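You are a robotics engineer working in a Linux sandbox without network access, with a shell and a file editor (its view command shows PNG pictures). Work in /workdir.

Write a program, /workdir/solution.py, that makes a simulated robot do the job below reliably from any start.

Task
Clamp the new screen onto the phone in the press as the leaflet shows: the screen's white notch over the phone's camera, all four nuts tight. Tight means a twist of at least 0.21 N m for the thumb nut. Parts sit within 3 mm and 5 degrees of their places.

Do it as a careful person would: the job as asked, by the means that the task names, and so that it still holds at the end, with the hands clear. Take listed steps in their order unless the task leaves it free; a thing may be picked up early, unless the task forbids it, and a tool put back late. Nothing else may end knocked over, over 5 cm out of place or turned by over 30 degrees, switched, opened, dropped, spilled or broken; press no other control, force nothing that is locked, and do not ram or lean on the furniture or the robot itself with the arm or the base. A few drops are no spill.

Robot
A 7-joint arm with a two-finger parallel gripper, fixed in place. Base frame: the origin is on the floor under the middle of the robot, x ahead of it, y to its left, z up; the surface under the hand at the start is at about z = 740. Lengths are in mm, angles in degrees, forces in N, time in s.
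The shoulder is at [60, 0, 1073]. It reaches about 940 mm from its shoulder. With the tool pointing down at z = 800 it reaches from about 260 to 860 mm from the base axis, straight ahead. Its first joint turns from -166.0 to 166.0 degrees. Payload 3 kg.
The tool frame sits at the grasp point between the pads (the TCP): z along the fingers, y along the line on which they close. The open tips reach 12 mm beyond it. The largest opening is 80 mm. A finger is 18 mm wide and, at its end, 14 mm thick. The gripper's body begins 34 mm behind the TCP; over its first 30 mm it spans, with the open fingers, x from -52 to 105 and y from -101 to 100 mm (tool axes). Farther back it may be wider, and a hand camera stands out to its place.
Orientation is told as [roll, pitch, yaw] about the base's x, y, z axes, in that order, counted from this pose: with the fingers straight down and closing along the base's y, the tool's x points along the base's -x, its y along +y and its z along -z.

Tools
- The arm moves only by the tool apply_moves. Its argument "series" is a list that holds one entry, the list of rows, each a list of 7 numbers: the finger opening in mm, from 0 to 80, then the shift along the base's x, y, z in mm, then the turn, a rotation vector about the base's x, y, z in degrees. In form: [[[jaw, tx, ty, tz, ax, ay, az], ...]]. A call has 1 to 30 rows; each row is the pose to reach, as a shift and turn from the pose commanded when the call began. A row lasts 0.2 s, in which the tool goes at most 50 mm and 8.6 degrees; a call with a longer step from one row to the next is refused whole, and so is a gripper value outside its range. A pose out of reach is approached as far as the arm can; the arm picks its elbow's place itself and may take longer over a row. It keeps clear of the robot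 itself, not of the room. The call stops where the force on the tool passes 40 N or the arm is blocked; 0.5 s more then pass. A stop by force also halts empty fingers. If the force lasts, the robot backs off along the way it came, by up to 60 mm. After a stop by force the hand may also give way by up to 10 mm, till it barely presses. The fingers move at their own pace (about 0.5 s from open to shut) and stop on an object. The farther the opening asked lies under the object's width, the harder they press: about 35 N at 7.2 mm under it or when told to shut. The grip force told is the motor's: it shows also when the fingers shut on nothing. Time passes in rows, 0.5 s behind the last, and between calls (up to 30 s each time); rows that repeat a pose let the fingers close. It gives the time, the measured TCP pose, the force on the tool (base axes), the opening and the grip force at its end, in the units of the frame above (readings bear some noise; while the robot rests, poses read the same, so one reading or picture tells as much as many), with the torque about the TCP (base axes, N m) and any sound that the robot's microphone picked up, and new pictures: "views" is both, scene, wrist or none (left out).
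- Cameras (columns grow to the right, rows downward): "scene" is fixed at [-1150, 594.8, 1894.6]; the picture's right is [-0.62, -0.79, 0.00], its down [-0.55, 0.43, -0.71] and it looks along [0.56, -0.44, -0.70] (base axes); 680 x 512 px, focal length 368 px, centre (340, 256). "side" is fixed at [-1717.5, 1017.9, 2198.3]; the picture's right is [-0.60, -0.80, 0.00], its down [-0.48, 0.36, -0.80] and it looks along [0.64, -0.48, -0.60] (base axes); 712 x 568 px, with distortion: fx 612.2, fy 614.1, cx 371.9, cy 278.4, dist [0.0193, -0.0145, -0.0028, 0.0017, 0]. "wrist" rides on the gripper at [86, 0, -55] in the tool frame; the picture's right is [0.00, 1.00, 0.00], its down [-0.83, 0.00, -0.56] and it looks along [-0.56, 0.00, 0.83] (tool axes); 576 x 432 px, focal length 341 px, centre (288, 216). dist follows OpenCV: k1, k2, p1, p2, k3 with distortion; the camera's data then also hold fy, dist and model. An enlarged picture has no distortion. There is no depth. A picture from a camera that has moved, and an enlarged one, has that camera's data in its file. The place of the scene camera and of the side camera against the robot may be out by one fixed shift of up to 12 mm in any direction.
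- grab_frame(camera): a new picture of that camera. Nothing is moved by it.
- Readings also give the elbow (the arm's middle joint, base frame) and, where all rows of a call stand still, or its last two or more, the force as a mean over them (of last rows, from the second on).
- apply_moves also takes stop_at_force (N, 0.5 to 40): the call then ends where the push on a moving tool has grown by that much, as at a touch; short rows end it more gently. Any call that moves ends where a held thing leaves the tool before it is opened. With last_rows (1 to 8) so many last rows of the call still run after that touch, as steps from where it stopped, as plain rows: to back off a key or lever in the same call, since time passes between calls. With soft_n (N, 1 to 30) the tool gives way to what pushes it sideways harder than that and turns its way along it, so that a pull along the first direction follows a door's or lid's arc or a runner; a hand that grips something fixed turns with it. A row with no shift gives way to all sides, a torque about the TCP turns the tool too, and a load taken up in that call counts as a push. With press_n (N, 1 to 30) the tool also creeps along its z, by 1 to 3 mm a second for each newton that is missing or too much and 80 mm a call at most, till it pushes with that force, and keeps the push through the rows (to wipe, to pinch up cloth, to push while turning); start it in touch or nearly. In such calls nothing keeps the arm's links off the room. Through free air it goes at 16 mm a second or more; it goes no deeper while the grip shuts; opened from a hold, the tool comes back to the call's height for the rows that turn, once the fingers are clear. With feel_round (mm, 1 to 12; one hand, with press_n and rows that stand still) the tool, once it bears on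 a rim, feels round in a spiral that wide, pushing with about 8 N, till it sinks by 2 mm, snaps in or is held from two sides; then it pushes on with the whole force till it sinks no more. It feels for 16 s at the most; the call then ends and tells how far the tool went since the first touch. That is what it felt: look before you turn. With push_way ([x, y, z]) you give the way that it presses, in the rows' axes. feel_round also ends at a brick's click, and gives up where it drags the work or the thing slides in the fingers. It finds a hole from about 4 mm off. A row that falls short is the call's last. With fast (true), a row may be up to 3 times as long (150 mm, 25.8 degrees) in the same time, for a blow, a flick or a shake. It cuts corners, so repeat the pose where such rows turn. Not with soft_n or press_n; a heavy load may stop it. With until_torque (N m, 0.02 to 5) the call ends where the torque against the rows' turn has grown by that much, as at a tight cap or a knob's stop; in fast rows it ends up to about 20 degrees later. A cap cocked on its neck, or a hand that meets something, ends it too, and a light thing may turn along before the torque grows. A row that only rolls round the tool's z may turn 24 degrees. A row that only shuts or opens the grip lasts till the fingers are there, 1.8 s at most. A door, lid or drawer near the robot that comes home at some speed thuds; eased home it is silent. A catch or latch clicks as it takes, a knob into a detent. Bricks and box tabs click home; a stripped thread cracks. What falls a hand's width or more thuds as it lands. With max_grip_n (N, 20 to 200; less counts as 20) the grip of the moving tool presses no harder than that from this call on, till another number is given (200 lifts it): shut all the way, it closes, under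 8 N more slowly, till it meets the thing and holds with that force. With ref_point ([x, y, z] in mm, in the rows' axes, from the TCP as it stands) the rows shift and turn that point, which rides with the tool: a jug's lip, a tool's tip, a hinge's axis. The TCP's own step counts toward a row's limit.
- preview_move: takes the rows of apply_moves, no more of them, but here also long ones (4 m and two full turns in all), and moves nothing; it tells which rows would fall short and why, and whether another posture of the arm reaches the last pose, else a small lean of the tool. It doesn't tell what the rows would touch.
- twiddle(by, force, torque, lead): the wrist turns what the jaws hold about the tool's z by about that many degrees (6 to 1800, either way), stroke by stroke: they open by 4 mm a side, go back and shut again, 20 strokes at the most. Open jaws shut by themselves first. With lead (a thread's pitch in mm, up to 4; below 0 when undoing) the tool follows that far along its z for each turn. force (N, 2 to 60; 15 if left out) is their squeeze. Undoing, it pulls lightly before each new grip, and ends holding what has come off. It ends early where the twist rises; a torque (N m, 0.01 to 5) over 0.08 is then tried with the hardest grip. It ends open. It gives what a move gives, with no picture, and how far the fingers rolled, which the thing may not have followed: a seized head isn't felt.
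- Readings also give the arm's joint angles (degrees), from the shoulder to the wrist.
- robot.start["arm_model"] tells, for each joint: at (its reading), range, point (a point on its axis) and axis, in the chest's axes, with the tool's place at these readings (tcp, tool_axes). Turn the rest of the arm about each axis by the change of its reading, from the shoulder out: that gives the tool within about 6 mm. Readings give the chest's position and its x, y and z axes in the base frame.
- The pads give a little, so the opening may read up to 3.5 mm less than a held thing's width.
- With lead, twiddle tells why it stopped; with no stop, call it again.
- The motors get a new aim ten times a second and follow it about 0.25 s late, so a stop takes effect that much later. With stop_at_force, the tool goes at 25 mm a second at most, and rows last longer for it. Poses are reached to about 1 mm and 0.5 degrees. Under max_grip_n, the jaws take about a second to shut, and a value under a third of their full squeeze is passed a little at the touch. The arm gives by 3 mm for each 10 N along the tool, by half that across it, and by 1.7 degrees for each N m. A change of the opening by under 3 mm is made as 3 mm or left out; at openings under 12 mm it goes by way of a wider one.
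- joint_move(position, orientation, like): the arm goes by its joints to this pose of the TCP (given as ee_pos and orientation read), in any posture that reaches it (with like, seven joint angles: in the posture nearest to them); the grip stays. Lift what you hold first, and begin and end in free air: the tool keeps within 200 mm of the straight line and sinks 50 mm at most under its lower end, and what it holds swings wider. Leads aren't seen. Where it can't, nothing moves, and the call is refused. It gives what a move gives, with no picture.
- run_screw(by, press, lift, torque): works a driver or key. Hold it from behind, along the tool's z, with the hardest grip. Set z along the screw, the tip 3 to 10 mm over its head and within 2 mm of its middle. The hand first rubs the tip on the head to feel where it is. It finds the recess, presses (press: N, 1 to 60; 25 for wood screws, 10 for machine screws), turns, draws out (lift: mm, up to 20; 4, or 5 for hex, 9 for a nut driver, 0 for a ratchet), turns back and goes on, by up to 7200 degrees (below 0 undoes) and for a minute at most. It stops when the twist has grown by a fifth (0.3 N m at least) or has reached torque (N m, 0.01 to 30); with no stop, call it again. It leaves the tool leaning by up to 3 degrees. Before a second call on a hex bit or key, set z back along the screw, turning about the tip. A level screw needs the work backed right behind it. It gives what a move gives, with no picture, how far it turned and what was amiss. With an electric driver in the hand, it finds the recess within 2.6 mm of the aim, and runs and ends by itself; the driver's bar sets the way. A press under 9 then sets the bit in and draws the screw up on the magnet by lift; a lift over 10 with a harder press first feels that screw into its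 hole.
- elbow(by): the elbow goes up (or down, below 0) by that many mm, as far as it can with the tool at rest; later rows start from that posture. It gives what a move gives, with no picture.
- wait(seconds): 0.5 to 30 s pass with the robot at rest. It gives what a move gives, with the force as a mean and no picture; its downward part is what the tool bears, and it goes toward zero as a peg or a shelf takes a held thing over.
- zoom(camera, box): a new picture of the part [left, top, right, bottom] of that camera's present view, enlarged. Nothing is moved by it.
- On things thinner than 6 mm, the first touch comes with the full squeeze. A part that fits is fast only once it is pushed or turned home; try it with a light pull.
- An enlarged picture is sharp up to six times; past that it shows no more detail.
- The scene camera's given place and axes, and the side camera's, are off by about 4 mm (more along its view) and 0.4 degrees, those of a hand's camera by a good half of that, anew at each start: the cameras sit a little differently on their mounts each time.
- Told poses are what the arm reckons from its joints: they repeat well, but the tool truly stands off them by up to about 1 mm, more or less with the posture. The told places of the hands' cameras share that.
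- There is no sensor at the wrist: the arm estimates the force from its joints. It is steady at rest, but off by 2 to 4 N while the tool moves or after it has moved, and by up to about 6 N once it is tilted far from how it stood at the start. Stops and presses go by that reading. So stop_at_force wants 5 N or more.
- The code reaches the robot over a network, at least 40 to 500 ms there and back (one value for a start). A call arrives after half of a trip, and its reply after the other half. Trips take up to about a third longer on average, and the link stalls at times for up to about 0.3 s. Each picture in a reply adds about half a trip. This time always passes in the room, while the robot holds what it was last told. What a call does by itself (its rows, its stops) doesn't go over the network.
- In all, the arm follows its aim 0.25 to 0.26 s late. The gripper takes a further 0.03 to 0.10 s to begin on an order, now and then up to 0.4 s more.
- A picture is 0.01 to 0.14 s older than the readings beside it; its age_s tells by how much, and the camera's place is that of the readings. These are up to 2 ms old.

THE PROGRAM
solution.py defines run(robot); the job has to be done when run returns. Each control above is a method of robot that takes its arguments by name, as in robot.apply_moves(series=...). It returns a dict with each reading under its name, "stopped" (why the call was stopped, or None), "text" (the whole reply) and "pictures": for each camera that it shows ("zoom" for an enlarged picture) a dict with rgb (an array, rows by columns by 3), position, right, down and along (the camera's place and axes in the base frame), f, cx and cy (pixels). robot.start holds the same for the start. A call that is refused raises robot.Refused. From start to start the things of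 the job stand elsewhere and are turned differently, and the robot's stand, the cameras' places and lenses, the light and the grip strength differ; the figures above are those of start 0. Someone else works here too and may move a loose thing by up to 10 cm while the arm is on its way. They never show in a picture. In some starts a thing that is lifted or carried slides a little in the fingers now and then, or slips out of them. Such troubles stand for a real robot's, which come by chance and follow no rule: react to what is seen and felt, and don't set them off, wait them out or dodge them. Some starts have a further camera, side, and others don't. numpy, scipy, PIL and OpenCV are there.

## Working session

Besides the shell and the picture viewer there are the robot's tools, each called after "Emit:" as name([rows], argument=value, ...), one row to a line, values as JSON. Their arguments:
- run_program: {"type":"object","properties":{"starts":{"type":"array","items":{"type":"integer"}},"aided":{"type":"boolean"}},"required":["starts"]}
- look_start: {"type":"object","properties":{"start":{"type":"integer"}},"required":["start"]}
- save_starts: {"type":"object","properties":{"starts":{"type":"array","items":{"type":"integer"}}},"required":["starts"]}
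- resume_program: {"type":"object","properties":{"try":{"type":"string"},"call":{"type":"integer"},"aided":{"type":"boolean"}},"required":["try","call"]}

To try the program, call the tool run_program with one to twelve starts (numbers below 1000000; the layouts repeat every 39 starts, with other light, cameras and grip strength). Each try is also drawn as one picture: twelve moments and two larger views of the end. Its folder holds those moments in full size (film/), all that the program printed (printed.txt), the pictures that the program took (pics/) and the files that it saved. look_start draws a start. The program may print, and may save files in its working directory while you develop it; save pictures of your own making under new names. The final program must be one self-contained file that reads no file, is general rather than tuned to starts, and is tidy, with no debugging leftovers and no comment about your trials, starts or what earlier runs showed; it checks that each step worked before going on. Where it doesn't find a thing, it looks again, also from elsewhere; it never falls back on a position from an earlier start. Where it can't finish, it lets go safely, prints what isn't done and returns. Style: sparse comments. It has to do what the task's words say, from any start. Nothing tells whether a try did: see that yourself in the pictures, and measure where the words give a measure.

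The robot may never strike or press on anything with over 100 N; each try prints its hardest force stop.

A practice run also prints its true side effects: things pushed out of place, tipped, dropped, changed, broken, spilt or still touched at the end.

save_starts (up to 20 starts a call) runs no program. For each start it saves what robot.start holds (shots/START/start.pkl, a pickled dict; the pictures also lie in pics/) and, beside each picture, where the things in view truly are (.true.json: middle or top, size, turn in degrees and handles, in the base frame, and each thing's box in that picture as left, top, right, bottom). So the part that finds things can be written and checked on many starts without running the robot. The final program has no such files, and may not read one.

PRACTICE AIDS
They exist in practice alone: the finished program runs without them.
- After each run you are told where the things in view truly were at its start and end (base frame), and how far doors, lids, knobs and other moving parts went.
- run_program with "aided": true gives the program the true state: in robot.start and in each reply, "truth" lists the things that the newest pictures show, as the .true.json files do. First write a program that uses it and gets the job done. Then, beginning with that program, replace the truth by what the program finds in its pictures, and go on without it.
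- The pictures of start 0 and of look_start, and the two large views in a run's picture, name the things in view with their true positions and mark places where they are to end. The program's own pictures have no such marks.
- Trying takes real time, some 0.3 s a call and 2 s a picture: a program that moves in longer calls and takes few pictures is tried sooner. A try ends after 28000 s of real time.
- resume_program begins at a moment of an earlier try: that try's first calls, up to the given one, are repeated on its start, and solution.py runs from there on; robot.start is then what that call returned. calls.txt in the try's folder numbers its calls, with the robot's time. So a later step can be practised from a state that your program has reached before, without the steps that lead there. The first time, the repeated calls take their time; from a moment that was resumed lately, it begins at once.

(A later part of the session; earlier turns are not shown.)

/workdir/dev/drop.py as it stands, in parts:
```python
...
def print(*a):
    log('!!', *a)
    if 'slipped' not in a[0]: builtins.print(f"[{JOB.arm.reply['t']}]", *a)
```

```bash
cd /workdir && sed -n 860,1290p solution.py
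```

```text
Stance = namedtuple("Stance", "cost release rest regrasps")

# For each part: where the fingertips go, the hand's heading there, and the width between them.
PINCHES = {
    GUIDE: [((0, 6.5, 5), 90, 26), ((6.5, 0, 5), 0, 26)],
    PHONE: [((x, 0, 1.8), 0, 56) for x in (0, -7, 7, -25, 25)],
    SCREEN: [((x, 0, -1.8), 0, 56) for x in (0, -7, 7, -25, 25)],
    PAD: [((x, 0, 2), 0, 56) for x in (0, -7, 7, -25, 25)],
    BRIDGE: [((x, 0, 23.8), 0, 22) for x in (0, -14, 14)],
    NUT: [((0, 0, 2.5), heading, 28) for heading in range(0, 180, 20)],
}
# For a part that lies anyhow: a point between the pads, the turn that lays y across it, and the width.
GRIPS = {
    GUIDE: [((0, 6.5, 10), turn(z=90), 26), ((6.5, 0, 10), turn(), 26), ((6.5, 6.5, 10), turn(x=90), 20),
            ((0, 0, 10), turn(z=45), 36.5)],
    BRIDGE: [((x, 0, 27), turn(), 22) for x in range(-42, 43, 21)] + [((x, 0, 16), turn(x=90), 32) for x in (-42, 42)],
    NUT: [((0, 0, z), turn(z=heading), 28) for z in (7, 10) for heading in range(0, 180, 15)],
    **{shape: [((x, 0, shape.height / 2), turn(), 56) for x in range(-48, 49, 8)]
       + [((x, y, shape.height / 2), turn(x=90), shape.height) for x in range(-48, 49, 16) for y in (-20, 20)]
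       for shape in SLABS},
}
# The ways in which a part stands, with the regrasps that it then takes to set it upright.
STANCES = {
    GUIDE: [(turn(), 0), (turn(x=-90), 1), (turn(y=90), 1), (turn(x=90), 1.2), (turn(y=-90), 1.2)],
    BRIDGE: [(turn(), 0), (turn(y=90), 1), (turn(y=-90), 1), (turn(x=90), 2), (turn(x=-90), 2)],
    NUT: [(turn(), 0)] + [(turn(x=90) @ turn(z=heading), 1) for heading in range(0, 360, 15)],
    PHONE: [(turn(), 0)], SCREEN: [(turn(), 0)], PAD: [(turn(), 0), (turn(x=180), 0)],
}
# Nothing is known of the room beyond the mat's ends, so the hand keeps within these.
FENCES = np.array(list(product((-605, 605), range(-400, 500, 20), range(0, 650, 20))), float)
REGRASP_COST = 9.0


def pinch(tips, heading, pitch):
    return hand(np.add(tips, (0, 0, 9 * np.sin(np.radians(abs(pitch))))), heading, pitch) @ pose((0, 0, -12))


def grasps(shape):
    """Ways to hold an upright part, with the tool's pose in the part's frame."""
    for (tips, heading, width), flip, pitch, spare in product(PINCHES[shape], (0, 180), range(-32, 33, 8), (0, 2.4)):
        cost = abs(pitch) / 10 + spare * 0.8 + (0 if shape is GUIDE else abs(tips[0]) / 7)
        yield Grasp(pinch(np.add(tips, (0, 0, spare)), heading + flip, pitch), width, cost)


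def odd_grasps(thing):
    """Ways to hold a part that has fallen over or leans on something; their cost includes laying it down."""
    shape, itself = thing.shape, Space(None, [Thing(thing.shape, pose())])
    for (point, axes, width), flip, pitch, depth in product(GRIPS[shape], (0, 180), range(0, 360, 9), (9, 5, 2)):
        tool = pose(point, axes) @ hand((0, 0, 0), flip, pitch) @ pose((0, 0, depth - 12))
        world = thing.pose @ tool
        if tilt(world) > 110 and abs(world[2, 1]) < 0.65 and itself.gaps(tool, hand_blocks(80)[:5]).min() > 3:
            parking = min((stance.cost for stance in stances(shape, tool, width)),
                          default=REGRASP_COST if width == shape.height < 12 else np.inf)  # a slab falls flat
            yield Grasp(tool, width, 1 + parking + (180 - tilt(world)) / 20 + (9 - depth) / 3 + abs(point[0]) / 30)


def pushes(thing, way, floor):
    """Poses of the shut fingers behind a part for pushing it that way, from low to high."""
    if thing.shape in SLABS and abs(way @ thing.pose[:3, 2]) > 0.3 * np.sin(np.radians(tilt(thing.pose))) + 0.05:
        return []
    skin, side, found = thing.skin - thing.middle, np.cross((0, 0, 1), way), []
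    heights = np.arange(max(floor + 2, thing.bottom), thing.middle[2] + 4, 3) - thing.middle[2]
    for z, offset in product(heights, (0, -12, 12)):
        ahead = skin[(np.abs(skin @ side - offset) < 14) & (skin[:, 2] > z + 2)] @ way
        if len(ahead) > 20:
            tips = thing.middle + (ahead.min() - 14) * way + offset * side + (0, 0, z)
            found += [pinch(tips, bearing(way) + flip, 0) for flip in (0, 180)]
    return found


def draws(thing):
    """Poses of the shut fingers on top of a part."""
    top, skin = apply(thing.pose, np.mean([solid.mean(0) for solid in thing.shape.solids], 0)), thing.skin
    top[2] = skin[np.linalg.norm((skin - top)[:, :2], axis=1) < 10, 2].max()
    inward = bearing(SHOULDER - top)
    return [pinch(top, inward + flip, pitch) for flip, pitch in product((0, 90, 180), range(-40, 41, 8))]


def lowest(tool, boxes):
    return tool[2, 3] + (boxes * tool[2, :3, None]).min(2).sum(1).min()


def landing(frame, tool):
    """The tool's pose for letting go of a part at the frame, with the fingertips above its foot."""
    return raised(frame @ tool, max(0.3, 0.9 - lowest(tool, hand_blocks(0)[5:])))


def stances(shape, tool, width):
    """Ways to lay down a part that is held so, with its pose when let go and its pose at rest."""
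    boxes = hand_blocks(width + 8)
    level = [(axes, regrasps) for axes, regrasps in STANCES[shape] if abs(axes[2] @ tool[:3, 1]) < 0.3]
    for (axes, regrasps), lean in product(level, range(-24, 25, 6)):
        leaning, resting = (Thing(shape, pose(axes=spin) @ pose(-shape.middle))
                            for spin in (turn(*(lean * axes @ tool[:3, 1])) @ axes, axes))
        start = raised(leaning.pose, -leaning.bottom)
        drop = max(0.3, 0.9 - lowest(start @ tool, boxes[5:]), 7 - lowest(start @ tool, boxes[:5]))
        if drop < 12 and tilt(start @ tool) > 100:
            yield Stance(3 * REGRASP_COST * regrasps + lean ** 2 / 40 + drop / 2, raised(start, drop),
                         raised(resting.pose, -resting.bottom), regrasps)


class Space:
    """What the hand has to keep clear of."""

    def __init__(self, mat, things, failures=()):
        self.mat, self.failures = mat, failures
        self.clouds = [thing.skin for thing in things] + ([apply(mat.pose, FENCES)] if mat else [])
        self.bounds = np.array([(cloud.min(0), cloud.max(0)) for cloud in self.clouds])

    def gaps(self, frame, boxes):
        """The distance from boxes in the frame to each thing, up to 30 mm."""
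        low, high, back = boxes[:, :, 0], boxes[:, :, 1], inverse(frame)
        first, last = low.min(0) - 30, high.max(0) + 30
        extent = apply(frame, block(*zip(first, last)))
        found = np.full(len(self.clouds), 30.0)
        for k in np.flatnonzero(((self.bounds[:, 0] < extent.max(0)) & (self.bounds[:, 1] > extent.min(0))).all(1)):
            points = apply(back, self.clouds[k])
            points = points[((points > first) & (points < last)).all(1), None]
            found[k] = np.sqrt((np.maximum(low - points, points - high).clip(0) ** 2).sum(2).min(initial=900))
        return found

    def headroom(self, tool, boxes):
        """How far the fingertips are above the mat, or above the bench beside it."""
        tips = apply(tool, np.vstack([block(*box) for box in boxes[5::3]]))
        return (tips[:, 2] + MAT_HEIGHT * off_mat(self.mat, tips, 6)).min() - self.mat.pose[2, 3]

    def doubt(self, tool):
        """A cost for poses like those at which something has gone wrong before."""
        distances = [apart(tool, failure) for failure in self.failures]
        return sum(10 * (distance < 60 and angle < 14) + 2 * (distance < 15) for distance, angle in distances)

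    def cost(self, tool, jaw):
        """Grows as the hand comes near to things or to the limits of the arm."""
        boxes, cost = hand_blocks(jaw), max(strain(tool), strain(raised(tool, 50)))
        if cost == np.inf or lowest(tool, boxes[:5]) < self.mat.pose[2, 3] + 6 or self.headroom(tool, boxes) < 0:
            return np.inf
        fingers, body = self.gaps(tool, boxes[5:]), self.gaps(tool, boxes[:5])
        if fingers.min() < 0.4 or body.min() < 3:
            return np.inf
        return cost + self.doubt(tool) + ((6 - fingers).clip(0) ** 2).sum() / 8 + ((12 - body).clip(0) ** 2).sum() / 20

    def taking(self, tool, width):
        """The cost of closing round a part, and the best opening for it."""
        if self.cost(tool, width + 1) == np.inf:
            return np.inf, 0
        openings = {min(width + spare, 80) for spare in (14, 8, 4)}
        return min((self.cost(tool, jaw) + 12 / (jaw - width), jaw) for jaw in openings)

    def best_grasp(self, thing, options):
        """Of the grasps, each with a cost so far, the cheapest that can be had."""
        best = Plan(np.inf, None, 0)
        for grasp, cost in sorted(options, key=lambda option: option[1]):
            if cost >= best.cost:
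                break
            extra, opening = self.taking(thing.pose @ grasp.tool, grasp.width)
            if cost + extra < best.cost:
                best = Plan(cost + extra, grasp, opening)
        return best

    def seating(self, shape, tool, width, seats):
        """The cost of the best seat for a part that is held so, and that seat's number."""
        if shape is NUT and (tilt(tool) < 177 or np.hypot(*tool[:2, 3]) > 2 or tool[2, 3] > 20):
            return np.inf, 0
        if tilt(tool) < 130:
            return np.inf, 0
        return min((self.cost(landing(seat, tool), width + 6), k) for k, seat in enumerate(seats))

    def room_for(self, thing):
        """The distance from a part's core to the nearest thing: 2 mm where they touch."""
        box = np.c_[thing.shape.corners.min(0) + 2, np.maximum(thing.shape.corners.max(0) - 2, 10)]
        return self.gaps(thing.pose, box[None]).min()


# Moving and finding things

KIT = {GUIDE: 4, PHONE: 1, SCREEN: 1, PAD: 1, BRIDGE: 2, NUT: 4}


def persist(step, failure, tries):
    """Repeats a step until it returns something true."""
    for _ in range(tries):
        try:
            result = step()
            if result:
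                return result
        except Mishap as mishap:
            print(f"Trying again: {mishap}.")
    raise Stuck(failure)


class Bench:
    """What is known of the things on the bench, and the looking that keeps it up to date."""

    def __init__(self, robot):
        self.robot, self.arm = robot, Arm(robot)
        self.mat = self.leaflet = self.rests = self.base = None
        self.loose = []
        self.built = []  # posed in the base's frame
        self.held, self.held_width = None, 0.0  # posed in the tool frame
        self.trail = None  # where a part went astray
        self.failures = []  # tool poses that did not work out for the part in hand

    @property
    def press(self):
        built = [Thing(part.shape, self.base.pose @ part.pose) for part in self.built]
        return [self.base] + built if self.base else []

    def others(self, *but):
        return [thing for thing in [self.leaflet, self.rests] + self.press + self.loose if thing and thing not in but]

    def space(self, *but):
        return Space(self.mat, self.others(*but), self.failures)

    def missing(self, shape):
        return KIT[shape] - sum(thing.shape is shape for thing in self.loose + self.built + [self.held] if thing)

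    def floor_under(self, thing):
        """The height of what a part lies on, and whether that is even."""
        top = self.mat.pose[2, 3]
        if off_mat(self.mat, thing.corners).any():
            return top - MAT_HEIGHT, False
        on_rests = thing.shape is SCREEN and self.rests and np.hypot(*(thing.middle - self.rests.middle)[:2]) < 12
        return top + (REST_HEIGHT if on_rests else 0), True

    def can_stand(self, thing):
        """A flat part can lean steeply only on something."""
        return (thing.shape not in SLABS or tilt(thing.pose) < 40
                or Space(None, self.press + self.loose).room_for(thing) < 12)

    def lose(self, thing, reason):
        """Forgets a loose part, to be searched for where it was."""
        self.loose, self.trail = [other for other in self.loose if other is not thing], thing.middle
        raise Mishap(reason)

    def check_hold(self):
        arm = self.arm
        if self.held and (arm.width < self.held_width - 5 or "left the tool" in (arm.reply["stopped"] or "")):
            name, self.trail, self.held = self.held.shape.name, apply(arm.tool, self.held.middle), None
            arm.move(raised(arm.aim, 50), pace=15.0)
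            raise Mishap(f"the {name} slipped out of the fingers")

    def paths_to(self, goal):
        """Paths that pass just over whatever stands between: the straight one first, then detours."""
        arm, space, floor = self.arm, self.space(), self.mat.pose[2, 3]
        boxes, pace = hand_blocks(max(arm.jaw, arm.width)), 22.0 if self.held else 30.0
        if self.held:
            boxes = np.vstack([boxes, [np.c_[self.held.corners.min(0), self.held.corners.max(0) + (0, 0, 4)]]])

        def clear(tool, margin):
            return min(lowest(tool, boxes) - floor, space.gaps(tool, boxes).min()) > margin

        straight = between(arm.aim, goal, pace)
        middle = straight[len(straight) // 2]
        for margin, detour in product((7, 2), (0, 70, -70, 160, -160)):
            aside = shifted(middle, turn(z=bearing(middle[:3, 3] - SHOULDER)) @ (detour, 0, 0))
            path = [arm.aim] + (route([arm.aim, aside, goal], pace) if detour else straight)
            needs = [next((lift for lift in range(0, 300, 4) if clear(raised(tool, lift), margin)), np.inf)
                     for tool in path]
            if max(needs) < np.inf:
                rows = np.arange(len(path))
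                lifts = (needs - 12 * (np.abs(rows - rows[:, None]) - 1).clip(0)).max(1)
                path = [raised(tool, lift) for tool, lift in zip(path, lifts)]
                yield between(arm.aim, path[0], 15.0) + path[1:] + between(path[-1], goal, 15.0)

    def travel(self, goal):
        arm, high = self.arm, self.mat.pose[2, 3] + 250
        path = None if arm.wound_up and not self.held else next(filter(arm.can_follow, self.paths_to(goal)), None)
        if path is None and abs(arm.reply["joint angles"][2]) > 20:
            arm.unwind(high)
            self.check_hold()
            path = next(filter(arm.can_follow, self.paths_to(goal)), None)
        arrived = path is not None and arm.follow(path) and max(apart(arm.tool, goal)) < 4
        self.check_hold()
        if not arrived:
            self.failures.append(goal)
            if path:
                arm.move(raised(arm.aim, 40), pace=15.0)
            raise Mishap("the hand could not get where it was sent")

    def look(self, target, distance, points=None, lean=15, heading=None):
        """Takes a picture of the target from a place that is free and in reach."""
        space, options = self.space(), []
        wanted = bearing(-self.arm.tool[:3, 0]) if heading is None else heading
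        for swing, slant, scale in product(range(-180, 180, 20), range(-20, 31, 10), (1, 0.85)):
            tool = viewpoint(target, distance * scale, wanted + swing, lean + slant, 12 if self.held else CAMERA_LEAN)
            cost = 3 * strain(tool) + abs(swing) / (90 if heading is None else 30) + abs(slant) / 15 + 5 * (1 - scale)
            options.append((cost + space.doubt(tool), tool))
        for cost, tool in sorted(options, key=lambda option: option[0]):
            if cost < np.inf and space.gaps(tool, hand_blocks(80)).min() > 25:
                if not self.held:
                    self.arm.jaw = 80.0
                self.travel(tool)
                break
        return self.arm.picture(points)

    def scan(self, distance=480, lean=10):
        """Pictures of the whole mat."""
        stations = [-330, -110, 110, 330]
        if apply(inverse(self.mat.pose), self.arm.tool[:3, 3])[0] > 0:
            stations.reverse()
        return [self.look(apply(self.mat.pose, (x, 0, 0)), distance,
                          apply(self.mat.pose, block((x - 160, x + 160), (-230, 230), (0,))),
                          lean, bearing(self.mat.pose[:3, 1])) for x in stations]

    def survey(self):
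        """Finds the mat, the leaflet, the base and the parts, and calibrates the camera on the base."""
        for mat in self.likely_mats():
            self.set_mat(mat)
            poster = self.look(apply(self.mat.pose, (0, 260, 90)), 500, None, 35, bearing(self.mat.pose[:3, 1]))
            views = self.scan()
            mat = best_of(candidates(MAT, views + [poster], self.mat.pose, (160, 60), mat.pose[2, 3], 1)) or mat
            self.set_mat(fit(mat, views, (5, 5, FIXED, FIXED, FIXED, 0.7)))
            if self.find_base(views, self.mat.pose, MAT_SIZE):
                break
        else:
            raise Mishap("the press was not seen")
        guesses = [self.mat.pose @ pose((x, y, -MAT_HEIGHT), yaw=yaw)
                   for x, y, yaw in product((-100, -35, 30, 95), (200, 220, 240), (-6, 0, 6))]
        leaflet = best_of(fit(Thing(LEAFLET, guess), [poster], (20, 10, FIXED, 0.3, FIXED, 3),
                              axes=self.mat.pose[:3, :3]) for guess in guesses)
        if leaflet.match > 0.5:
            self.leaflet = leaflet
        persist(self.calibrate_camera, "the camera could not be calibrated", 3)
        self.find_parts(views, self.mat.pose, MAT_SIZE + 70)
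        for thing in self.loose:
            if thing.shape is SCREEN and abs(thing.bottom - self.mat.pose[2, 3] - REST_HEIGHT) < 4:
                self.rests = Thing(RESTS, raised(thing.pose, self.mat.pose[2, 3] + REST_HEIGHT - thing.bottom))
        return True

    def likely_mats(self):
        arm, top, start = self.arm, BENCH_Z + MAT_HEIGHT, self.robot.start
        home, area = np.add(start["ee_pos"], (0, 0, 80)), pose((*start["ee_pos"][:2], 0))
        views = [View(start["pictures"][name], tool_of(start), start["gripper_width"]) for name in ("scene", "wrist")]
        yield from candidates(MAT, views, area, (480, 480), top, 1)
        for swing in (-40, 40, 120):
            arm.move(hand(home, bearing(home - SHOULDER) + swing))
            views.append(arm.picture())
        yield from candidates(MAT, views, area, (480, 480), top, 2)

    def set_mat(self, mat):
        """Takes the mat with its y axis away from the robot, and the leaflet as close behind it."""
        if mat.pose[:3, 1] @ (mat.middle - SHOULDER) < 0:
            mat.pose = mat.pose @ pose(yaw=180)
        self.mat, self.leaflet = mat, Thing(LEAFLET, mat.pose @ pose((0, 200, -MAT_HEIGHT)))

    def calibrate_camera(self):
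        out = bearing(self.base.middle - SHOULDER)
        stands = ((-60, 10, 300), (-30, 38, 230), (30, 12, 230), (75, 38, 300), (120, 15, 280))
        views = [self.look(self.base.middle, distance, self.base.corners, lean, out + swing)
                 for swing, lean, distance in stands]
        if not calibrate(self.base, views):
            self.relocate_base()
        self.mat.pose[2, 3] = self.base.pose[2, 3]
        return True

    def fit_base(self, frame, views, spread):
        guides = [part for part in self.built if part.shape is GUIDE]
        covers = [Thing(part.shape, frame @ part.pose) for part in self.built if part not in guides]
        if self.held:
            covers.append(Thing(self.held.shape, self.arm.tool @ self.held.pose))
        seen = fit(Thing(with_parts(BASE, guides), frame), views, spread, covers)
        return Thing(BASE, seen.pose, seen.match)

    def confirm_base(self, views):
        """Tells whether the pictures show the press where it was, and refines its pose."""
        for spread, enough in (((0.7, 0.7, 0.5, FIXED, FIXED, 0.4), 0.65), ((3, 3, 1, FIXED, FIXED, 2), 0.58)):
            base = self.fit_base(self.base.pose, views, spread)
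            if base.match > enough:
                self.base = base
                return True
        return False

    def find_base(self, views, area, half):
        frames = [guess.pose for guess in candidates(BASE, views, area, half, self.mat.pose[2, 3], 3)]
        if self.base:
            frames = [frame @ pose(yaw=180 * (frame[:3, 0] @ self.base.pose[:3, 0] < 0))
                      for frame in frames + [self.base.pose]]
        base = best_of(self.fit_base(frame, views, (3, 3, 1, FIXED, FIXED, 2)) for frame in frames)
        if base is None or base.match < 0.58:
            return False
        self.base = base
        return True

    def relocate_base(self):
        """Looks for the press anew; whatever was under way has to begin again."""
        if not (self.find_base([self.look(self.base.middle, 380)], self.base.pose, (130, 130))
                or self.find_base(self.circle_round(self.base.middle), self.base.pose, (130, 130))
                or self.find_base(self.scan(), self.mat.pose, MAT_SIZE)):
            raise Stuck("the press was lost from sight")
        raise Mishap("the press was not seen where it had been")

    def circle_round(self, place):
        """Pictures of a place from three sides."""
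        out, place = bearing(place - SHOULDER), np.r_[place[:2], self.mat.pose[2, 3] + 15]
        return [self.look(place, 330, place + block((-90, 90), (-90, 90), (0,)), 22, out + swing)
                for swing in (-70, 35, 140)]

    def find_parts(self, views, area, half, hunches=()):
        """Renews what is known of the loose parts, as far as the pictures show them."""
        guesses = [thing for thing in self.loose if any(view.shows(thing) for view in views)]
        self.loose = [thing for thing in self.loose if thing not in guesses]
        for shape, rest in [(shape, 0) for shape in KIT] + [(SCREEN, REST_HEIGHT)]:
            count = KIT[shape] - sum(part.shape is shape for part in self.built)
            if count:
                guesses += candidates(shape, views, area, half, self.mat.pose[2, 3] + rest, count + 2)
        press = self.press
        found = [recognise(guess, views, press, *self.floor_under(guess)) for guess in guesses + list(hunches)
                 if any(view.shows(guess) for view in views)]
        found.sort(key=lambda thing: 0.2 * off_mat(self.mat, [thing.middle], 20).any() - thing.merit)
        for spare, thing in product((False, True), found):
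            wanted = self.missing(thing.shape) > 0 and thing.match > 0.65
            if ((wanted or spare and thing.match > 0.85 and not off_mat(self.mat, [thing.middle], 20).any())
                    and self.can_stand(thing) and not any(thing.clashes(other) for other in self.loose)
                    and not any(thing.overlaps(other, -1) for other in press + [self.leaflet])):
                self.loose.append(thing)

    def search(self, shape, place, seats):
        """Looks round a place for a part that may lie anyhow, even in its seat."""
        views = self.circle_round(place)
        if any(view.shows(self.base) for view in views):
            self.find_base(views, self.base.pose, (130, 130))
        others = self.others()
        hunches = [fit(guess, views, (2, 2, 2, 3, 3, 3), others)
                   for guess in tumbled(shape, views, place, self.mat.pose[2, 3], others)]
        hunches = sorted(hunches, key=lambda thing: -thing.merit)[:3]
        if hunches[0].match > 0.75 and not any(view.shows(hunches[0]) for view in views):
            views.append(self.look(hunches[0].middle, 330))
        self.find_parts(views, pose(place), (170, 170),
                        hunches + [Thing(shape, self.base.pose @ seat) for seat in seats[:4]])

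    def search_all(self, shape, seats):
```

```bash
cd /workdir && sed -n 1290,1702p solution.py
```

```text
    def search_all(self, shape, seats):
        """Goes over the whole mat, ever more closely, until a part of this kind turns up."""
        stations = [self.base.middle] + list(apply(self.mat.pose, block(range(-360, 361, 144), (-90, 90), (0,))))
        for step in [(480, 10), (400, 30)] + stations:
            if len(step) == 2:
                views = self.scan(*step)
                self.find_base(views, self.mat.pose, MAT_SIZE)
                self.find_parts(views, self.mat.pose, MAT_SIZE + 70)
            else:
                self.search(shape, step, seats)
            if any(thing.shape is shape for thing in self.loose):
                return
        raise Stuck(f"no {shape.name} was found")

    def find(self, shape, seats):
        """The loose part of this kind that lies nearest to the press, freshly seen with what lies round it."""
        fresh = self.trail is not None
        if fresh:
            place, self.trail = self.trail, None
            self.search(shape, place, seats)
        if not any(thing.shape is shape for thing in self.loose):
            self.search_all(shape, seats)
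        thing = min((thing for thing in self.loose if thing.shape is shape),
                    key=lambda thing: np.linalg.norm(thing.middle - self.base.middle))
        if fresh and np.linalg.norm((thing.middle - place)[:2]) < 120:
            return thing
        view = self.look(thing.middle, 290)
        if view.shows(self.base):
            self.find_base([view], self.base.pose, (130, 130))
        self.find_parts([view], pose(thing.middle), (170, 170))
        if thing in self.loose:
            self.loose.remove(thing)
        seen = [other for other in self.loose if other.shape is shape and view.shows(other)]
        nearest = min(seen, key=lambda other: np.linalg.norm(other.middle - thing.middle), default=None)
        if nearest is None or self.missing(shape) > 0 and np.linalg.norm(nearest.middle - thing.middle) > 15:
            self.lose(thing, f"the {shape.name} was not seen where it had been")
        return nearest


# The job

# The height on the base at which each part meets what guides it.
RIMS = {GUIDE: PEG_TOP, PHONE: 32, SCREEN: 32, PAD: 32, BRIDGE: STUD_TOP, NUT: STUD_TOP}
NUT_SEAT = PLATE + BRIDGE.height
SNUG, TIGHT = 0.15, 0.27  # N m; the latter has a margin over the 0.21 that is asked


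def over(tool, height):
    """A pose above the tool's from which it gets there without moving along the line of its fingers' closing."""
    return shifted(tool, height * ((0, 0, 1) - tool[2, 1] * tool[:3, 1]))


class Job(Bench):
    """The handling of the parts."""

    home = None  # where the press stood before any nut was turned
    tight = 0  # nuts that have borne the twist

    def seat_costs(self, shape, seats, space):
        """Each grasp with the cost of seating the part from it."""
        placed = [self.base.pose @ seat for seat in seats]
        return [(grasp, grasp.cost + space.seating(shape, grasp.tool, grasp.width, placed)[0])
                for grasp in grasps(shape)]

    def options(self, thing, direct):
        """The grasps for a part as it lies, each with the cost of all that follows."""
        anew = min(cost for _, cost in direct) + REGRASP_COST
        found = [(grasp, min(cost, grasp.cost + anew)) for grasp, cost in direct if tilt(thing.pose) < 50]
        if tilt(thing.pose) > 15 or thing.bottom > self.mat.pose[2, 3] + PLATE - 2:
            found += [(grasp, grasp.cost + anew) for grasp in odd_grasps(thing)]
        return found

    def fetch(self, thing, seats):
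        """Picks a part up, if possible so that it can be seated with the same grip."""
        space = self.space(thing)
        direct = self.seat_costs(thing.shape, seats, space)
        for _ in range(3):
            options = self.options(thing, direct)
            plan = space.best_grasp(thing, options)
            if plan.grasp is None:
                return self.move_aside(thing, options, space)
            if self.hover(thing, plan):
                break
        else:
            self.failures.append(self.arm.tool)
            self.lose(thing, f"the {thing.shape.name} looks different in each picture")
        self.close_on(thing, plan, space)
        self.loose.remove(thing)
        self.held, self.held_width = Thing(thing.shape, inverse(self.arm.tool) @ thing.pose), self.arm.width
        self.arm.move(raised(self.arm.aim, 15), pace=5.0, stop_at_force=20)
        self.check_hold()

    def hover(self, thing, plan):
        """Brings the hand over a part and looks again; tells whether it lies as was thought."""
        self.arm.jaw = plan.opening
        self.travel(over(thing.pose @ plan.grasp.tool, 50))
        seen = recognise(thing, [self.arm.picture(thing.corners)], self.others(thing), *self.floor_under(thing))
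        if seen.match < 0.6:
            self.failures.append(self.arm.tool)
            self.lose(thing, f"the {thing.shape.name} is not where it was")
        distance, angle = apart(seen.pose, thing.pose)
        thing.pose = seen.pose
        return distance < 4 and angle < 5

    def close_on(self, thing, plan, space):
        arm, tool = self.arm, thing.pose @ plan.grasp.tool
        if arm.move(over(tool, 40), pace=15.0) and arm.move(over(tool, 10), pace=5.0, stop_at_force=12):
            arm.creep(tool)
        if apart(arm.tool, tool)[0] < 2.5:
            if thing.shape is SCREEN and space.headroom(tool, hand_blocks(plan.opening)) < 2:
                arm.press(4)
            arm.grip(0)
            if -5.5 < arm.width - plan.grasp.width < 3:
                return
            arm.grip(plan.opening)
        arm.move(over(tool, 50), pace=15.0)
        self.failures.append(tool)
        self.lose(thing, f"the fingers did not get hold of the {thing.shape.name}")

    def ways_aside(self, thing, options, space):
        """Strokes that move a part to where it may be taken: cost, first pose, shift, and whether from on top."""
        room, inward = space.room_for(thing), bearing(SHOULDER - thing.middle)
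        leaning = room < 4 and tilt(thing.pose) > 12
        far = wrist_distance(hand(thing.middle, 0)) > 670
        on_top = min(draws(thing), key=lambda tool: space.cost(tool, 0) + (180 - tilt(tool)) / 10)
        for swing in range(0, 360, 15 if leaning else 30):
            way = turn(z=inward + swing) @ (1, 0, 0)
            behind = min(pushes(thing, way, self.mat.pose[2, 3]) if room < 4 else [], default=None,
                         key=lambda tool: space.cost(tool, 0) + space.cost(shifted(tool, 30 * way), 0) + tool[2, 3] / 3)
            tools = [(on_top, True)] + [(behind, False)] * (behind is not None)
            for length in range(10, 91, 10):
                moved = Thing(thing.shape, shifted(thing.pose, length * way + (0, 0, 4 * leaning)))
                tools = [(tool, top) for tool, top in tools if space.cost(shifted(tool, length * way), 0) < np.inf]
                if not tools or room > 0.5 and space.room_for(moved) < max(min(room, 8) - 1.5, 0.3):
                    break
                gain = (space.room_for(moved) - room + 0.4 * far * length * np.cos(np.radians(swing))
                        + 0.2 * leaning * (np.linalg.norm(moved.middle - self.base.middle)
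                                           - np.linalg.norm(thing.middle - self.base.middle)))
                lagging = Thing(thing.shape, shifted(thing.pose, (length - 7) * way))
                cost = min(100 - gain, np.inf if leaning else space.best_grasp(lagging, options).cost + length / 80)
                cost += 3 * off_mat(self.mat, moved.corners).any()
                for tool, top in tools:
                    yield cost + space.cost(tool, 0) + 30 * (top and leaning), tool, length * way, top

    def move_aside(self, thing, options, space):
        """Draws or pushes a part that is too far off, hemmed in or leaning steeply."""
        arm = self.arm
        cost, tool, shift, on_top = min(self.ways_aside(thing, options, space), key=lambda way: way[0],
                                        default=[np.inf] * 4)
        if cost == np.inf:
            self.lose(thing, f"there is no way to take the {thing.shape.name}")
        arm.jaw = 0.0
        self.travel(raised(tool, 30))
        self.failures.append(tool)
        if on_top:
            arm.move(raised(tool, 2), pace=5.0, stop_at_force=9)
            arm.press(8)
            arm.move(shifted(arm.aim, shift), pace=4.0, press_n=8, push_way=[0, 0, -1], stop_at_force=22)
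        elif arm.creep(tool):
            arm.move(shifted(tool, shift * (1 + 5 / np.linalg.norm(shift))), pace=4.0, stop_at_force=8)
        arm.move(raised(arm.aim, 45), pace=10.0)
        thing.pose = shifted(thing.pose, shift)

    def measure_hold(self):
        """Sees how the part lies in the fingers."""
        arm, shape = self.arm, self.held.shape
        guess = Thing(pad_shape(arm.width) if shape is PAD and arm.width > 40 else shape, arm.tool @ self.held.pose)
        views, axes = [arm.picture(np.vstack([guess.corners, guess.corners - (0, 0, 10)]))], arm.tool[:3, :3]
        seen = best_of(fit(guess, views, spread, axes=axes) for spread in ((1,) * 6, (2, 2, 2, 3, 3, 3)))
        lower = [Thing(guess.shape, raised(guess.pose, -drop)) for drop in (4, 8, 12)]
        slid = best_of(fit(thing, views, (1.5, 1, 2.5, 1.5, lean, 1.5), axes=axes)
                       for thing, lean in product(lower, (3, 8)))
        seen = fit(slid if slid.match > seen.match + 0.04 else seen, views, (1,) * 6, axes=axes)
        if seen.match > 0.5:
            self.held.pose = inverse(arm.tool) @ seen.pose

    def let_go(self):
        arm, self.held = self.arm, None
        arm.grip(self.held_width + 8)
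        arm.move(raised(arm.aim, 15), pace=5.0)
        arm.move(raised(arm.aim, 35), pace=15.0)

    def free_spot(self, tool, rest, options):
        """A place with room for the held part and for the hand, and where one of the grasps can be had."""
        shape, space, here = self.held.shape, self.space(), self.arm.tool[:3, 3]
        if shape is SCREEN and self.rests:
            spots = [self.rests.pose @ pose(yaw=yaw) for yaw in (0, 180)]
            for spot in sorted(spots, key=lambda spot: strain(spot @ tool)):
                if space.cost(spot @ tool, self.held_width + 8) < 15:
                    return spot
        spots = [self.mat.pose @ pose((x, y, 0), yaw=yaw)
                 for x, y, yaw in product(range(-360, 361, 30), range(-120, 121, 30), range(0, 360, 30))]
        spots.sort(key=lambda spot: 40 * strain(spot @ tool) + np.linalg.norm(spot[:3, 3] - here) / 5)
        for margin, spot in product((28, 16, 8), spots):
            laid = Thing(shape, spot @ rest)
            if (space.room_for(laid) > margin and space.cost(spot @ tool, self.held_width + 8) < 75 / margin
                    and (not options or space.best_grasp(laid, options).cost < 100 / margin)):
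                return spot
        if options:
            return self.free_spot(tool, rest, ())
        raise Stuck(f"there is no free spot for the {shape.name}")

    def park(self, options=()):
        """Lays the held part down, upright if it can, to be taken again with one of the grasps."""
        arm, shape, tool = self.arm, self.held.shape, inverse(self.held.pose)
        as_held = Thing(shape, pose(axes=(arm.tool @ self.held.pose)[:3, :3]))
        _, release, rest, regrasps = min(stances(shape, tool, self.held_width), key=lambda stance: stance.cost,
                                         default=[raised(as_held.pose, -as_held.bottom)] * 3 + [0])
        if shape is PAD and tilt(rest) > 175:
            rest = rest @ pose((0, 0, shape.height), turn(x=180))
        if options and regrasps:  # the next grip has to bring it nearer to upright
            options = [(grasp, 1.5) for grasp in odd_grasps(Thing(shape, rest))
                       if grasp.cost < (3 * regrasps - 1) * REGRASP_COST]
        spot = self.free_spot(release @ tool, rest, options)
        self.travel(raised(spot @ release @ tool, 25))
        self.measure_hold()
        sunk = Thing(shape, arm.tool @ self.held.pose).bottom - Thing(shape, spot @ release).bottom
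        arm.creep(raised(arm.aim, -min(sunk, 26)))
        self.check_hold()
        self.let_go()
        self.loose.append(Thing(shape, spot @ rest))

    def insert(self, seat):
        """Lowers the held part onto its seat, giving way sideways and feeling round if it catches."""
        arm, shape = self.arm, self.held.shape

        def at(height):
            return raised(self.base.pose @ seat @ inverse(self.held.pose), height - seat[2, 3])

        self.travel(at(STUD_TOP + 14))
        self.measure_hold()
        if not self.confirm_base([arm.picture(self.base.corners)]):
            self.relocate_base()
        tool, placed = inverse(self.held.pose), self.base.pose @ seat
        if self.space().seating(shape, tool, self.held_width, [placed])[0] == np.inf:
            raise Mishap(f"the {shape.name} has moved in the fingers")
        goal = landing(placed, tool)
        if arm.move(at(STUD_TOP + 8), at(RIMS[shape] + 3), pace=5.0, stop_at_force=12):
            arm.move(raised(goal, -1.5 * (shape is not SCREEN)), pace=0.5 if shape is NUT else 1.2,
                     soft_n=3, stop_at_force=14)
        self.check_hold()
        if arm.tool[2, 3] > goal[2, 3] + 2.2 and shape is not NUT:
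            arm.press(8, feel_round=3)
            self.check_hold()
        if arm.tool[2, 3] > goal[2, 3] + 2.2:
            arm.move(raised(arm.aim, at(STUD_TOP + 14)[2, 3] - arm.aim[2, 3]), pace=5.0, stop_at_force=20)
            self.check_hold()
            self.failures.append(goal)
            raise Mishap(f"the {shape.name} did not go in")

    def accept(self, thing, seats):
        """Counts a part as built in if it lies in one of the seats."""
        frame = inverse(self.base.pose) @ thing.pose
        for seat in seats:
            distance = np.linalg.norm(thing.middle - apply(self.base.pose @ seat, thing.shape.middle))
            angle = apart(frame, seat)[1] * (0.6 if thing.shape is GUIDE else 1)
            if thing.shape is NUT:
                distance, angle = np.linalg.norm((frame - seat)[:3, 3] * (1, 1, 0.5)), tilt(frame) / 2
            if thing.match > 0.68 and distance < 2.6 and angle < 4:
                self.built.append(Thing(thing.shape, seat))
                return True
        return False

    def place(self, seats):
        """Puts the held part in a seat and checks it there, or lays it down for a better grip."""
        shape, space = self.held.shape, self.space()
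        cost, number = space.seating(shape, inverse(self.held.pose), self.held_width,
                                     [self.base.pose @ seat for seat in seats])
        direct = sorted(self.seat_costs(shape, seats, space), key=lambda option: option[1])
        if cost > direct[0][1] + REGRASP_COST + 2:
            return self.park([(grasp, cost - direct[0][1]) for grasp, cost in direct if cost < direct[0][1] + 4])
        self.insert(seats[number])
        if shape is NUT:
            self.arm.twiddle(300, 15, SNUG)
            self.held = None
        else:
            self.let_go()
        guess = Thing(shape, self.base.pose @ seats[number])
        views = [self.arm.picture(guess.corners)]
        seen = best_of(fit(way, views, (2, 2, 2, 2, 2, 3), self.press) for way in guess.either_way())
        if not self.accept(seen, seats):
            self.lose(guess, f"the {shape.name} was not seen in its seat")
        return True

    def install(self, shape, seats):
        """Brings a part of this kind to one of the seats that are still free."""
        seats = [seat for seat in seats if not any(
            part.shape is shape and apart(part.pose, seat)[0] < 20 for part in self.built)]

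        def step():
            if self.held:
                return self.place(seats)
            thing = self.find(shape, seats)
            if self.accept(thing, seats):
                self.loose.remove(thing)
                return True
            return self.fetch(thing, seats)

        persist(step, f"the {shape.name} could not be put in its place", 30)
        self.failures.clear()
        if sum(part.shape is shape for part in self.built) == KIT[shape]:
            self.loose = [thing for thing in self.loose if thing.shape is not shape]

    def phone_seats(self):
        """The ways round for the phone that let the wrist bring the screen the same way round."""
        seats = [pose((0, 0, PLATE), yaw=yaw) for yaw in (0, 180)]
        for screen in self.loose:
            if screen.shape is SCREEN:
                costs = [min(grasp.cost + strain(screen.pose @ grasp.tool) + strain(self.base.pose @ seat @ grasp.tool)
                             for grasp in grasps(SCREEN)) for seat in seats]
                return [seat for seat, cost in zip(seats, costs) if cost <= min(costs) + 2]
        return seats

    def reach_round(self, nut):
        """Brings the open fingers round a nut on its stud and notes its height; tells whether it is there."""
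        arm = self.arm

        def above(frame, height):
            return hand(frame[:3, 3] + (0, 0, 16 + height), bearing(frame[:3, 3] - SHOULDER) + 130)

        arm.jaw = 38.0
        self.travel(above(self.base.pose @ nut.pose, 30))
        views = [arm.picture(self.base.corners)]
        if not self.confirm_base(views):
            self.relocate_base()
        guess = Thing(NUT, self.base.pose @ nut.pose)
        seen = best_of(fit(Thing(NUT, raised(guess.pose, -drop)), views, (1, 1, 2, FIXED, FIXED, FIXED))
                       for drop in (0, (nut.pose[2, 3] - NUT_SEAT) / 2))
        if seen.match < 0.55:
            return False
        nut.pose[2, 3] = seen.pose[2, 3] - self.base.pose[2, 3]
        # A grip draws the press along a little, so the hand errs toward where the press stood.
        back = (self.home - self.base.middle).clip(-1.2, 1.2) * (1, 1, 0)
        if not arm.move(above(shifted(seen.pose, back), 0), pace=5.0, stop_at_force=12):
            arm.move(raised(arm.aim, 30))
            raise Mishap("the fingers did not get round the nut")
        return True

    def add_nut(self):
        """Puts a nut on a free stud and runs it down to the bridge."""
        seats = [pose((*STUD * way, STUD_TOP - 3), yaw=yaw) for yaw in range(0, 360, 40) for way in QUADRANTS]
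        self.install(NUT, seats)
        nut, risen = self.built[-1], False

        def step():
            nonlocal risen
            if not self.reach_round(nut):
                self.trail = apply(self.base.pose, self.built.pop().middle)
                return True
            if risen and nut.pose[2, 3] < NUT_SEAT + 1.5:
                self.arm.move(raised(self.arm.aim, 30))
                return True
            risen = self.arm.twiddle(1800, 15, SNUG)
            return False

        persist(step, "a nut does not run down its stud", 10)
        return nut in self.built

    def turn_nut(self, nut, squeeze, torque):
        """Gives a nut a quarter turn or less; tells whether the twist rose to the torque."""
        persist(lambda: self.reach_round(nut), "a nut is not seen on its stud", 4)
        return self.arm.twiddle(90, squeeze, torque)

    def tighten(self):
        """Tightens the nuts crosswise."""
        nuts = sorted((part for part in self.built if part.shape is NUT),
                      key=lambda nut: QUADRANTS.index(tuple(np.sign(nut.pose[:2, 3]))))
        for nut in nuts:
            self.tight += any(self.turn_nut(nut, 60, TIGHT) for _ in range(4))
        # The wrist springs back from a stop, so the last turn has none: the light squeeze limits its twist.
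        for nut in nuts:
            self.turn_nut(nut, 28, 1.0)

    def build(self):
        persist(self.survey, "the press was not found", 2)
        for _ in range(4):
            self.install(GUIDE, [pose((*(PEG - 6.5) * way, PLATE), yaw=bearing(way) - 45) for way in QUADRANTS])
        self.install(PHONE, self.phone_seats())
        self.install(SCREEN, [raised(self.built[-1].pose, PHONE.height)])
        self.install(PAD, [raised(self.built[-1].pose, SCREEN.height) @ pose(yaw=yaw) for yaw in (0, 180)])
        for _ in range(2):
            self.install(BRIDGE, [pose((x, 0, PLATE), yaw=yaw) for x in (-STUD[0], STUD[0]) for yaw in (90, -90)])
        self.home = self.base.middle
        for _ in range(4):
            persist(self.add_nut, "a nut does not stay on its stud", 3)
        self.tighten()

    def withdraw(self):
        """Lays down what is held and takes the hand clear."""
        arm = self.arm
        try:
            persist(lambda: not self.held or self.park(), "the part could not be laid down", 4)
        except (Stuck, self.robot.Refused):
            if self.held:
                bottom = Thing(self.held.shape, arm.tool @ self.held.pose).bottom
                arm.creep(raised(arm.aim, self.mat.pose[2, 3] - bottom))
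                self.let_go()
        arm.rise(BENCH_Z + 200)

    def undone(self):
        left = [(count - sum(part.shape is shape for part in self.built), f"{shape.name} to put in")
                for shape, count in KIT.items()] + [(KIT[NUT] - self.tight, "thumb nut to tighten")]
        return ", ".join(f"{count} x {what}" for count, what in left if count > 0)


def run(robot):
    job = Job(robot)
    try:
        job.build()
    except (Stuck, robot.Refused) as problem:
        print(f"Stopped: {problem}.")
    job.withdraw()
    print(f"Not done: {job.undone()}." if job.undone() else "The screen is clamped and all four nuts are tight.")
```

```bash
cd /workdir && grep -n -B14 -A10 "did not get hold" runs/050_start415/log.txt | cut -c1-220
```

```text
86-330.0 PLAN clamp bridge cost 2.1 tips [ 0.   0.  23.8] pitch 0 tilt 0 open 36 twist 6 wd 385
87-334.5   hover: match 0.99 at [434.84 272.64 762.83] moved [-0.01 -0.28 -0.03] [ 0.   -0.    0.06] err [-0.16  0.64  0.83] yaw -48 tilt 0 #52
88-339.2   down: off [-0.14 -0.04 -0.43] [-0.35  0.09  0.34] F [-1.9, -1.2, 0.6] w 36.1 0.0 q7 8.6 
89-340.4   gripped: off [-0.14  0.06 -0.33] [-0.35  0.09  0.34] F [-1.9, -1.2, 0.6] w 21.3 38.9 q7 8.6 
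90-346.7   held: match 0.97 at [223.96 427.76 832.12] moved [-0.29 -0.07  0.59] [ 0.04 -0.26 -0.01] err [-0.04 -0.24  1.12] yaw -19 tilt 0 #53
91-346.7   base: match 0.95 at [248.95 418.92 774.58] moved [0.12 0.04 0.06] [-0.   -0.    0.05] err [-0.05 -0.08  1.58] yaw -19 tilt 0 #54
92-357.8   seated: off [ 0.06  0.73 -0.16] [0.01 0.91 0.3 ] F [-2.7, -2.1, 3.4] w 21.3 39.2 q7 16.3 
93-361.8   check: match 0.99 at [223.83 428.33 775.22] moved [-0.58  0.82 -0.36] [ 0.06 -0.05  0.42] err [-0.17  0.33  1.22] yaw -19 tilt 0 #55
94-saved state9.pkl 361.8
95-365.5 parts: nut[620, 254, 754]0.99 nut[393, 175, 754]1.00 nut[480, 210, 754]0.97 nut[418, 330, 754]0.94
96-365.5 PLAN thumb nut cost 0.9 tips [0.  0.  2.5] pitch 0 tilt 0 open 42 twist 12 wd 413
97-370.5   hover: match 1.00 at [418.67 330.15 754.44] moved [0.28 0.09 0.09] [ 0. -0. -0.] err [-0.33  0.15  1.44] yaw -118 tilt 0 #57
98-375.2   down: off [ 0.53 -0.05 -0.14] [-0.02  0.5   0.07] F [-1.8, -1.0, 0.3] w 41.9 0.0 q7 5.0 
99-376.4   gripped: off [ 0.53 -0.15 -0.14] [-0.02  0.5   0.07] F [-1.9, -0.9, 0.3] w 0.0 29.7 q7 5.0 
100:!! Trying again: the fingers did not get hold of the thumb nut.
101-390.7 parts: nut[468, 302, 754]0.96
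102-390.7 parts: nut[620, 254, 754]0.99 nut[393, 175, 754]1.00 nut[480, 210, 754]0.97 nut[468, 302, 754]0.96
103-390.7 PLAN thumb nut cost 1.1 tips [0.  0.  2.5] pitch 0 tilt 0 open 42 twist 52 wd 433
104-402.0   hover: match 0.99 at [467.87 302.54 754.44] moved [-0.26  0.12  0.07] [-0. -0. -0.] err [-0.13  0.54  1.44] yaw -117 tilt 0 #61
105-407.2   down: off [0.33 0.16 0.36] [-0.   -0.1  -0.06] F [0.0, -0.1, 1.3] w 42.1 0.0 q7 -44.0 
106-408.4   gripped: off [0.33 0.16 0.36] [-0.   -0.1  -0.06] F [0.0, -0.5, 1.4] w 25.2 38.7 q7 -44.0 
107-415.6   held: match 0.89 at [259.33 370.35 823.47] moved [ 0.23 -0.03  0.43] [-0.02 -0.78  0.  ] err [-0.67  0.35  1.47] yaw -124 tilt 0 #62
108-415.6   base: match 0.96 at [248.51 418.91 774.31] moved [-0.44 -0.02 -0.27] [ 0. -0.  0.] err [-0.49 -0.09  1.31] yaw -19 tilt 0 #63
109-421.4   seated: off [ 0.08 -0.22  0.07] [-0.22  0.47 -0.38] F [-2.8, -3.6, 3.2] w 25.2 38.8 q7 -13.9 
110-440.0 ee_pos: [259.5, 369.8, 811.9] | orientation: [-0.5, 1.1, -39.9] | torque: [0.01, 0.06, 0.09] | gripper_width: 39.5 | fingers rolled: 300.0 | strokes: 3
```

```bash
cd /workdir && cp solution.py tmp/final_051.py && rm -rf tmp/src_051 && cp -r src tmp/src_051 && python3 - <<'E'
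import ast,re,collections
src=open('solution.py').read()
t=ast.parse(src)
words=collections.Counter(re.findall(r'[A-Za-z_]\w*',src))
names=set()
for n in ast.walk(t):
    if isinstance(n,(ast.FunctionDef,ast.ClassDef)): names.add(n.name)
    if isinstance(n,ast.Name) and isinstance(n.ctx,ast.Store): names.add(n.id)
    if isinstance(n,ast.alias): names.add(n.asname or n.name)
    if isinstance(n,ast.arg): names.add(n.arg)
print([n for n in names if words[n]<2])
E
md5sum solution.py
```

```text
[]
3128c9eca1571a85024e5f10da796f4d  solution.py
```

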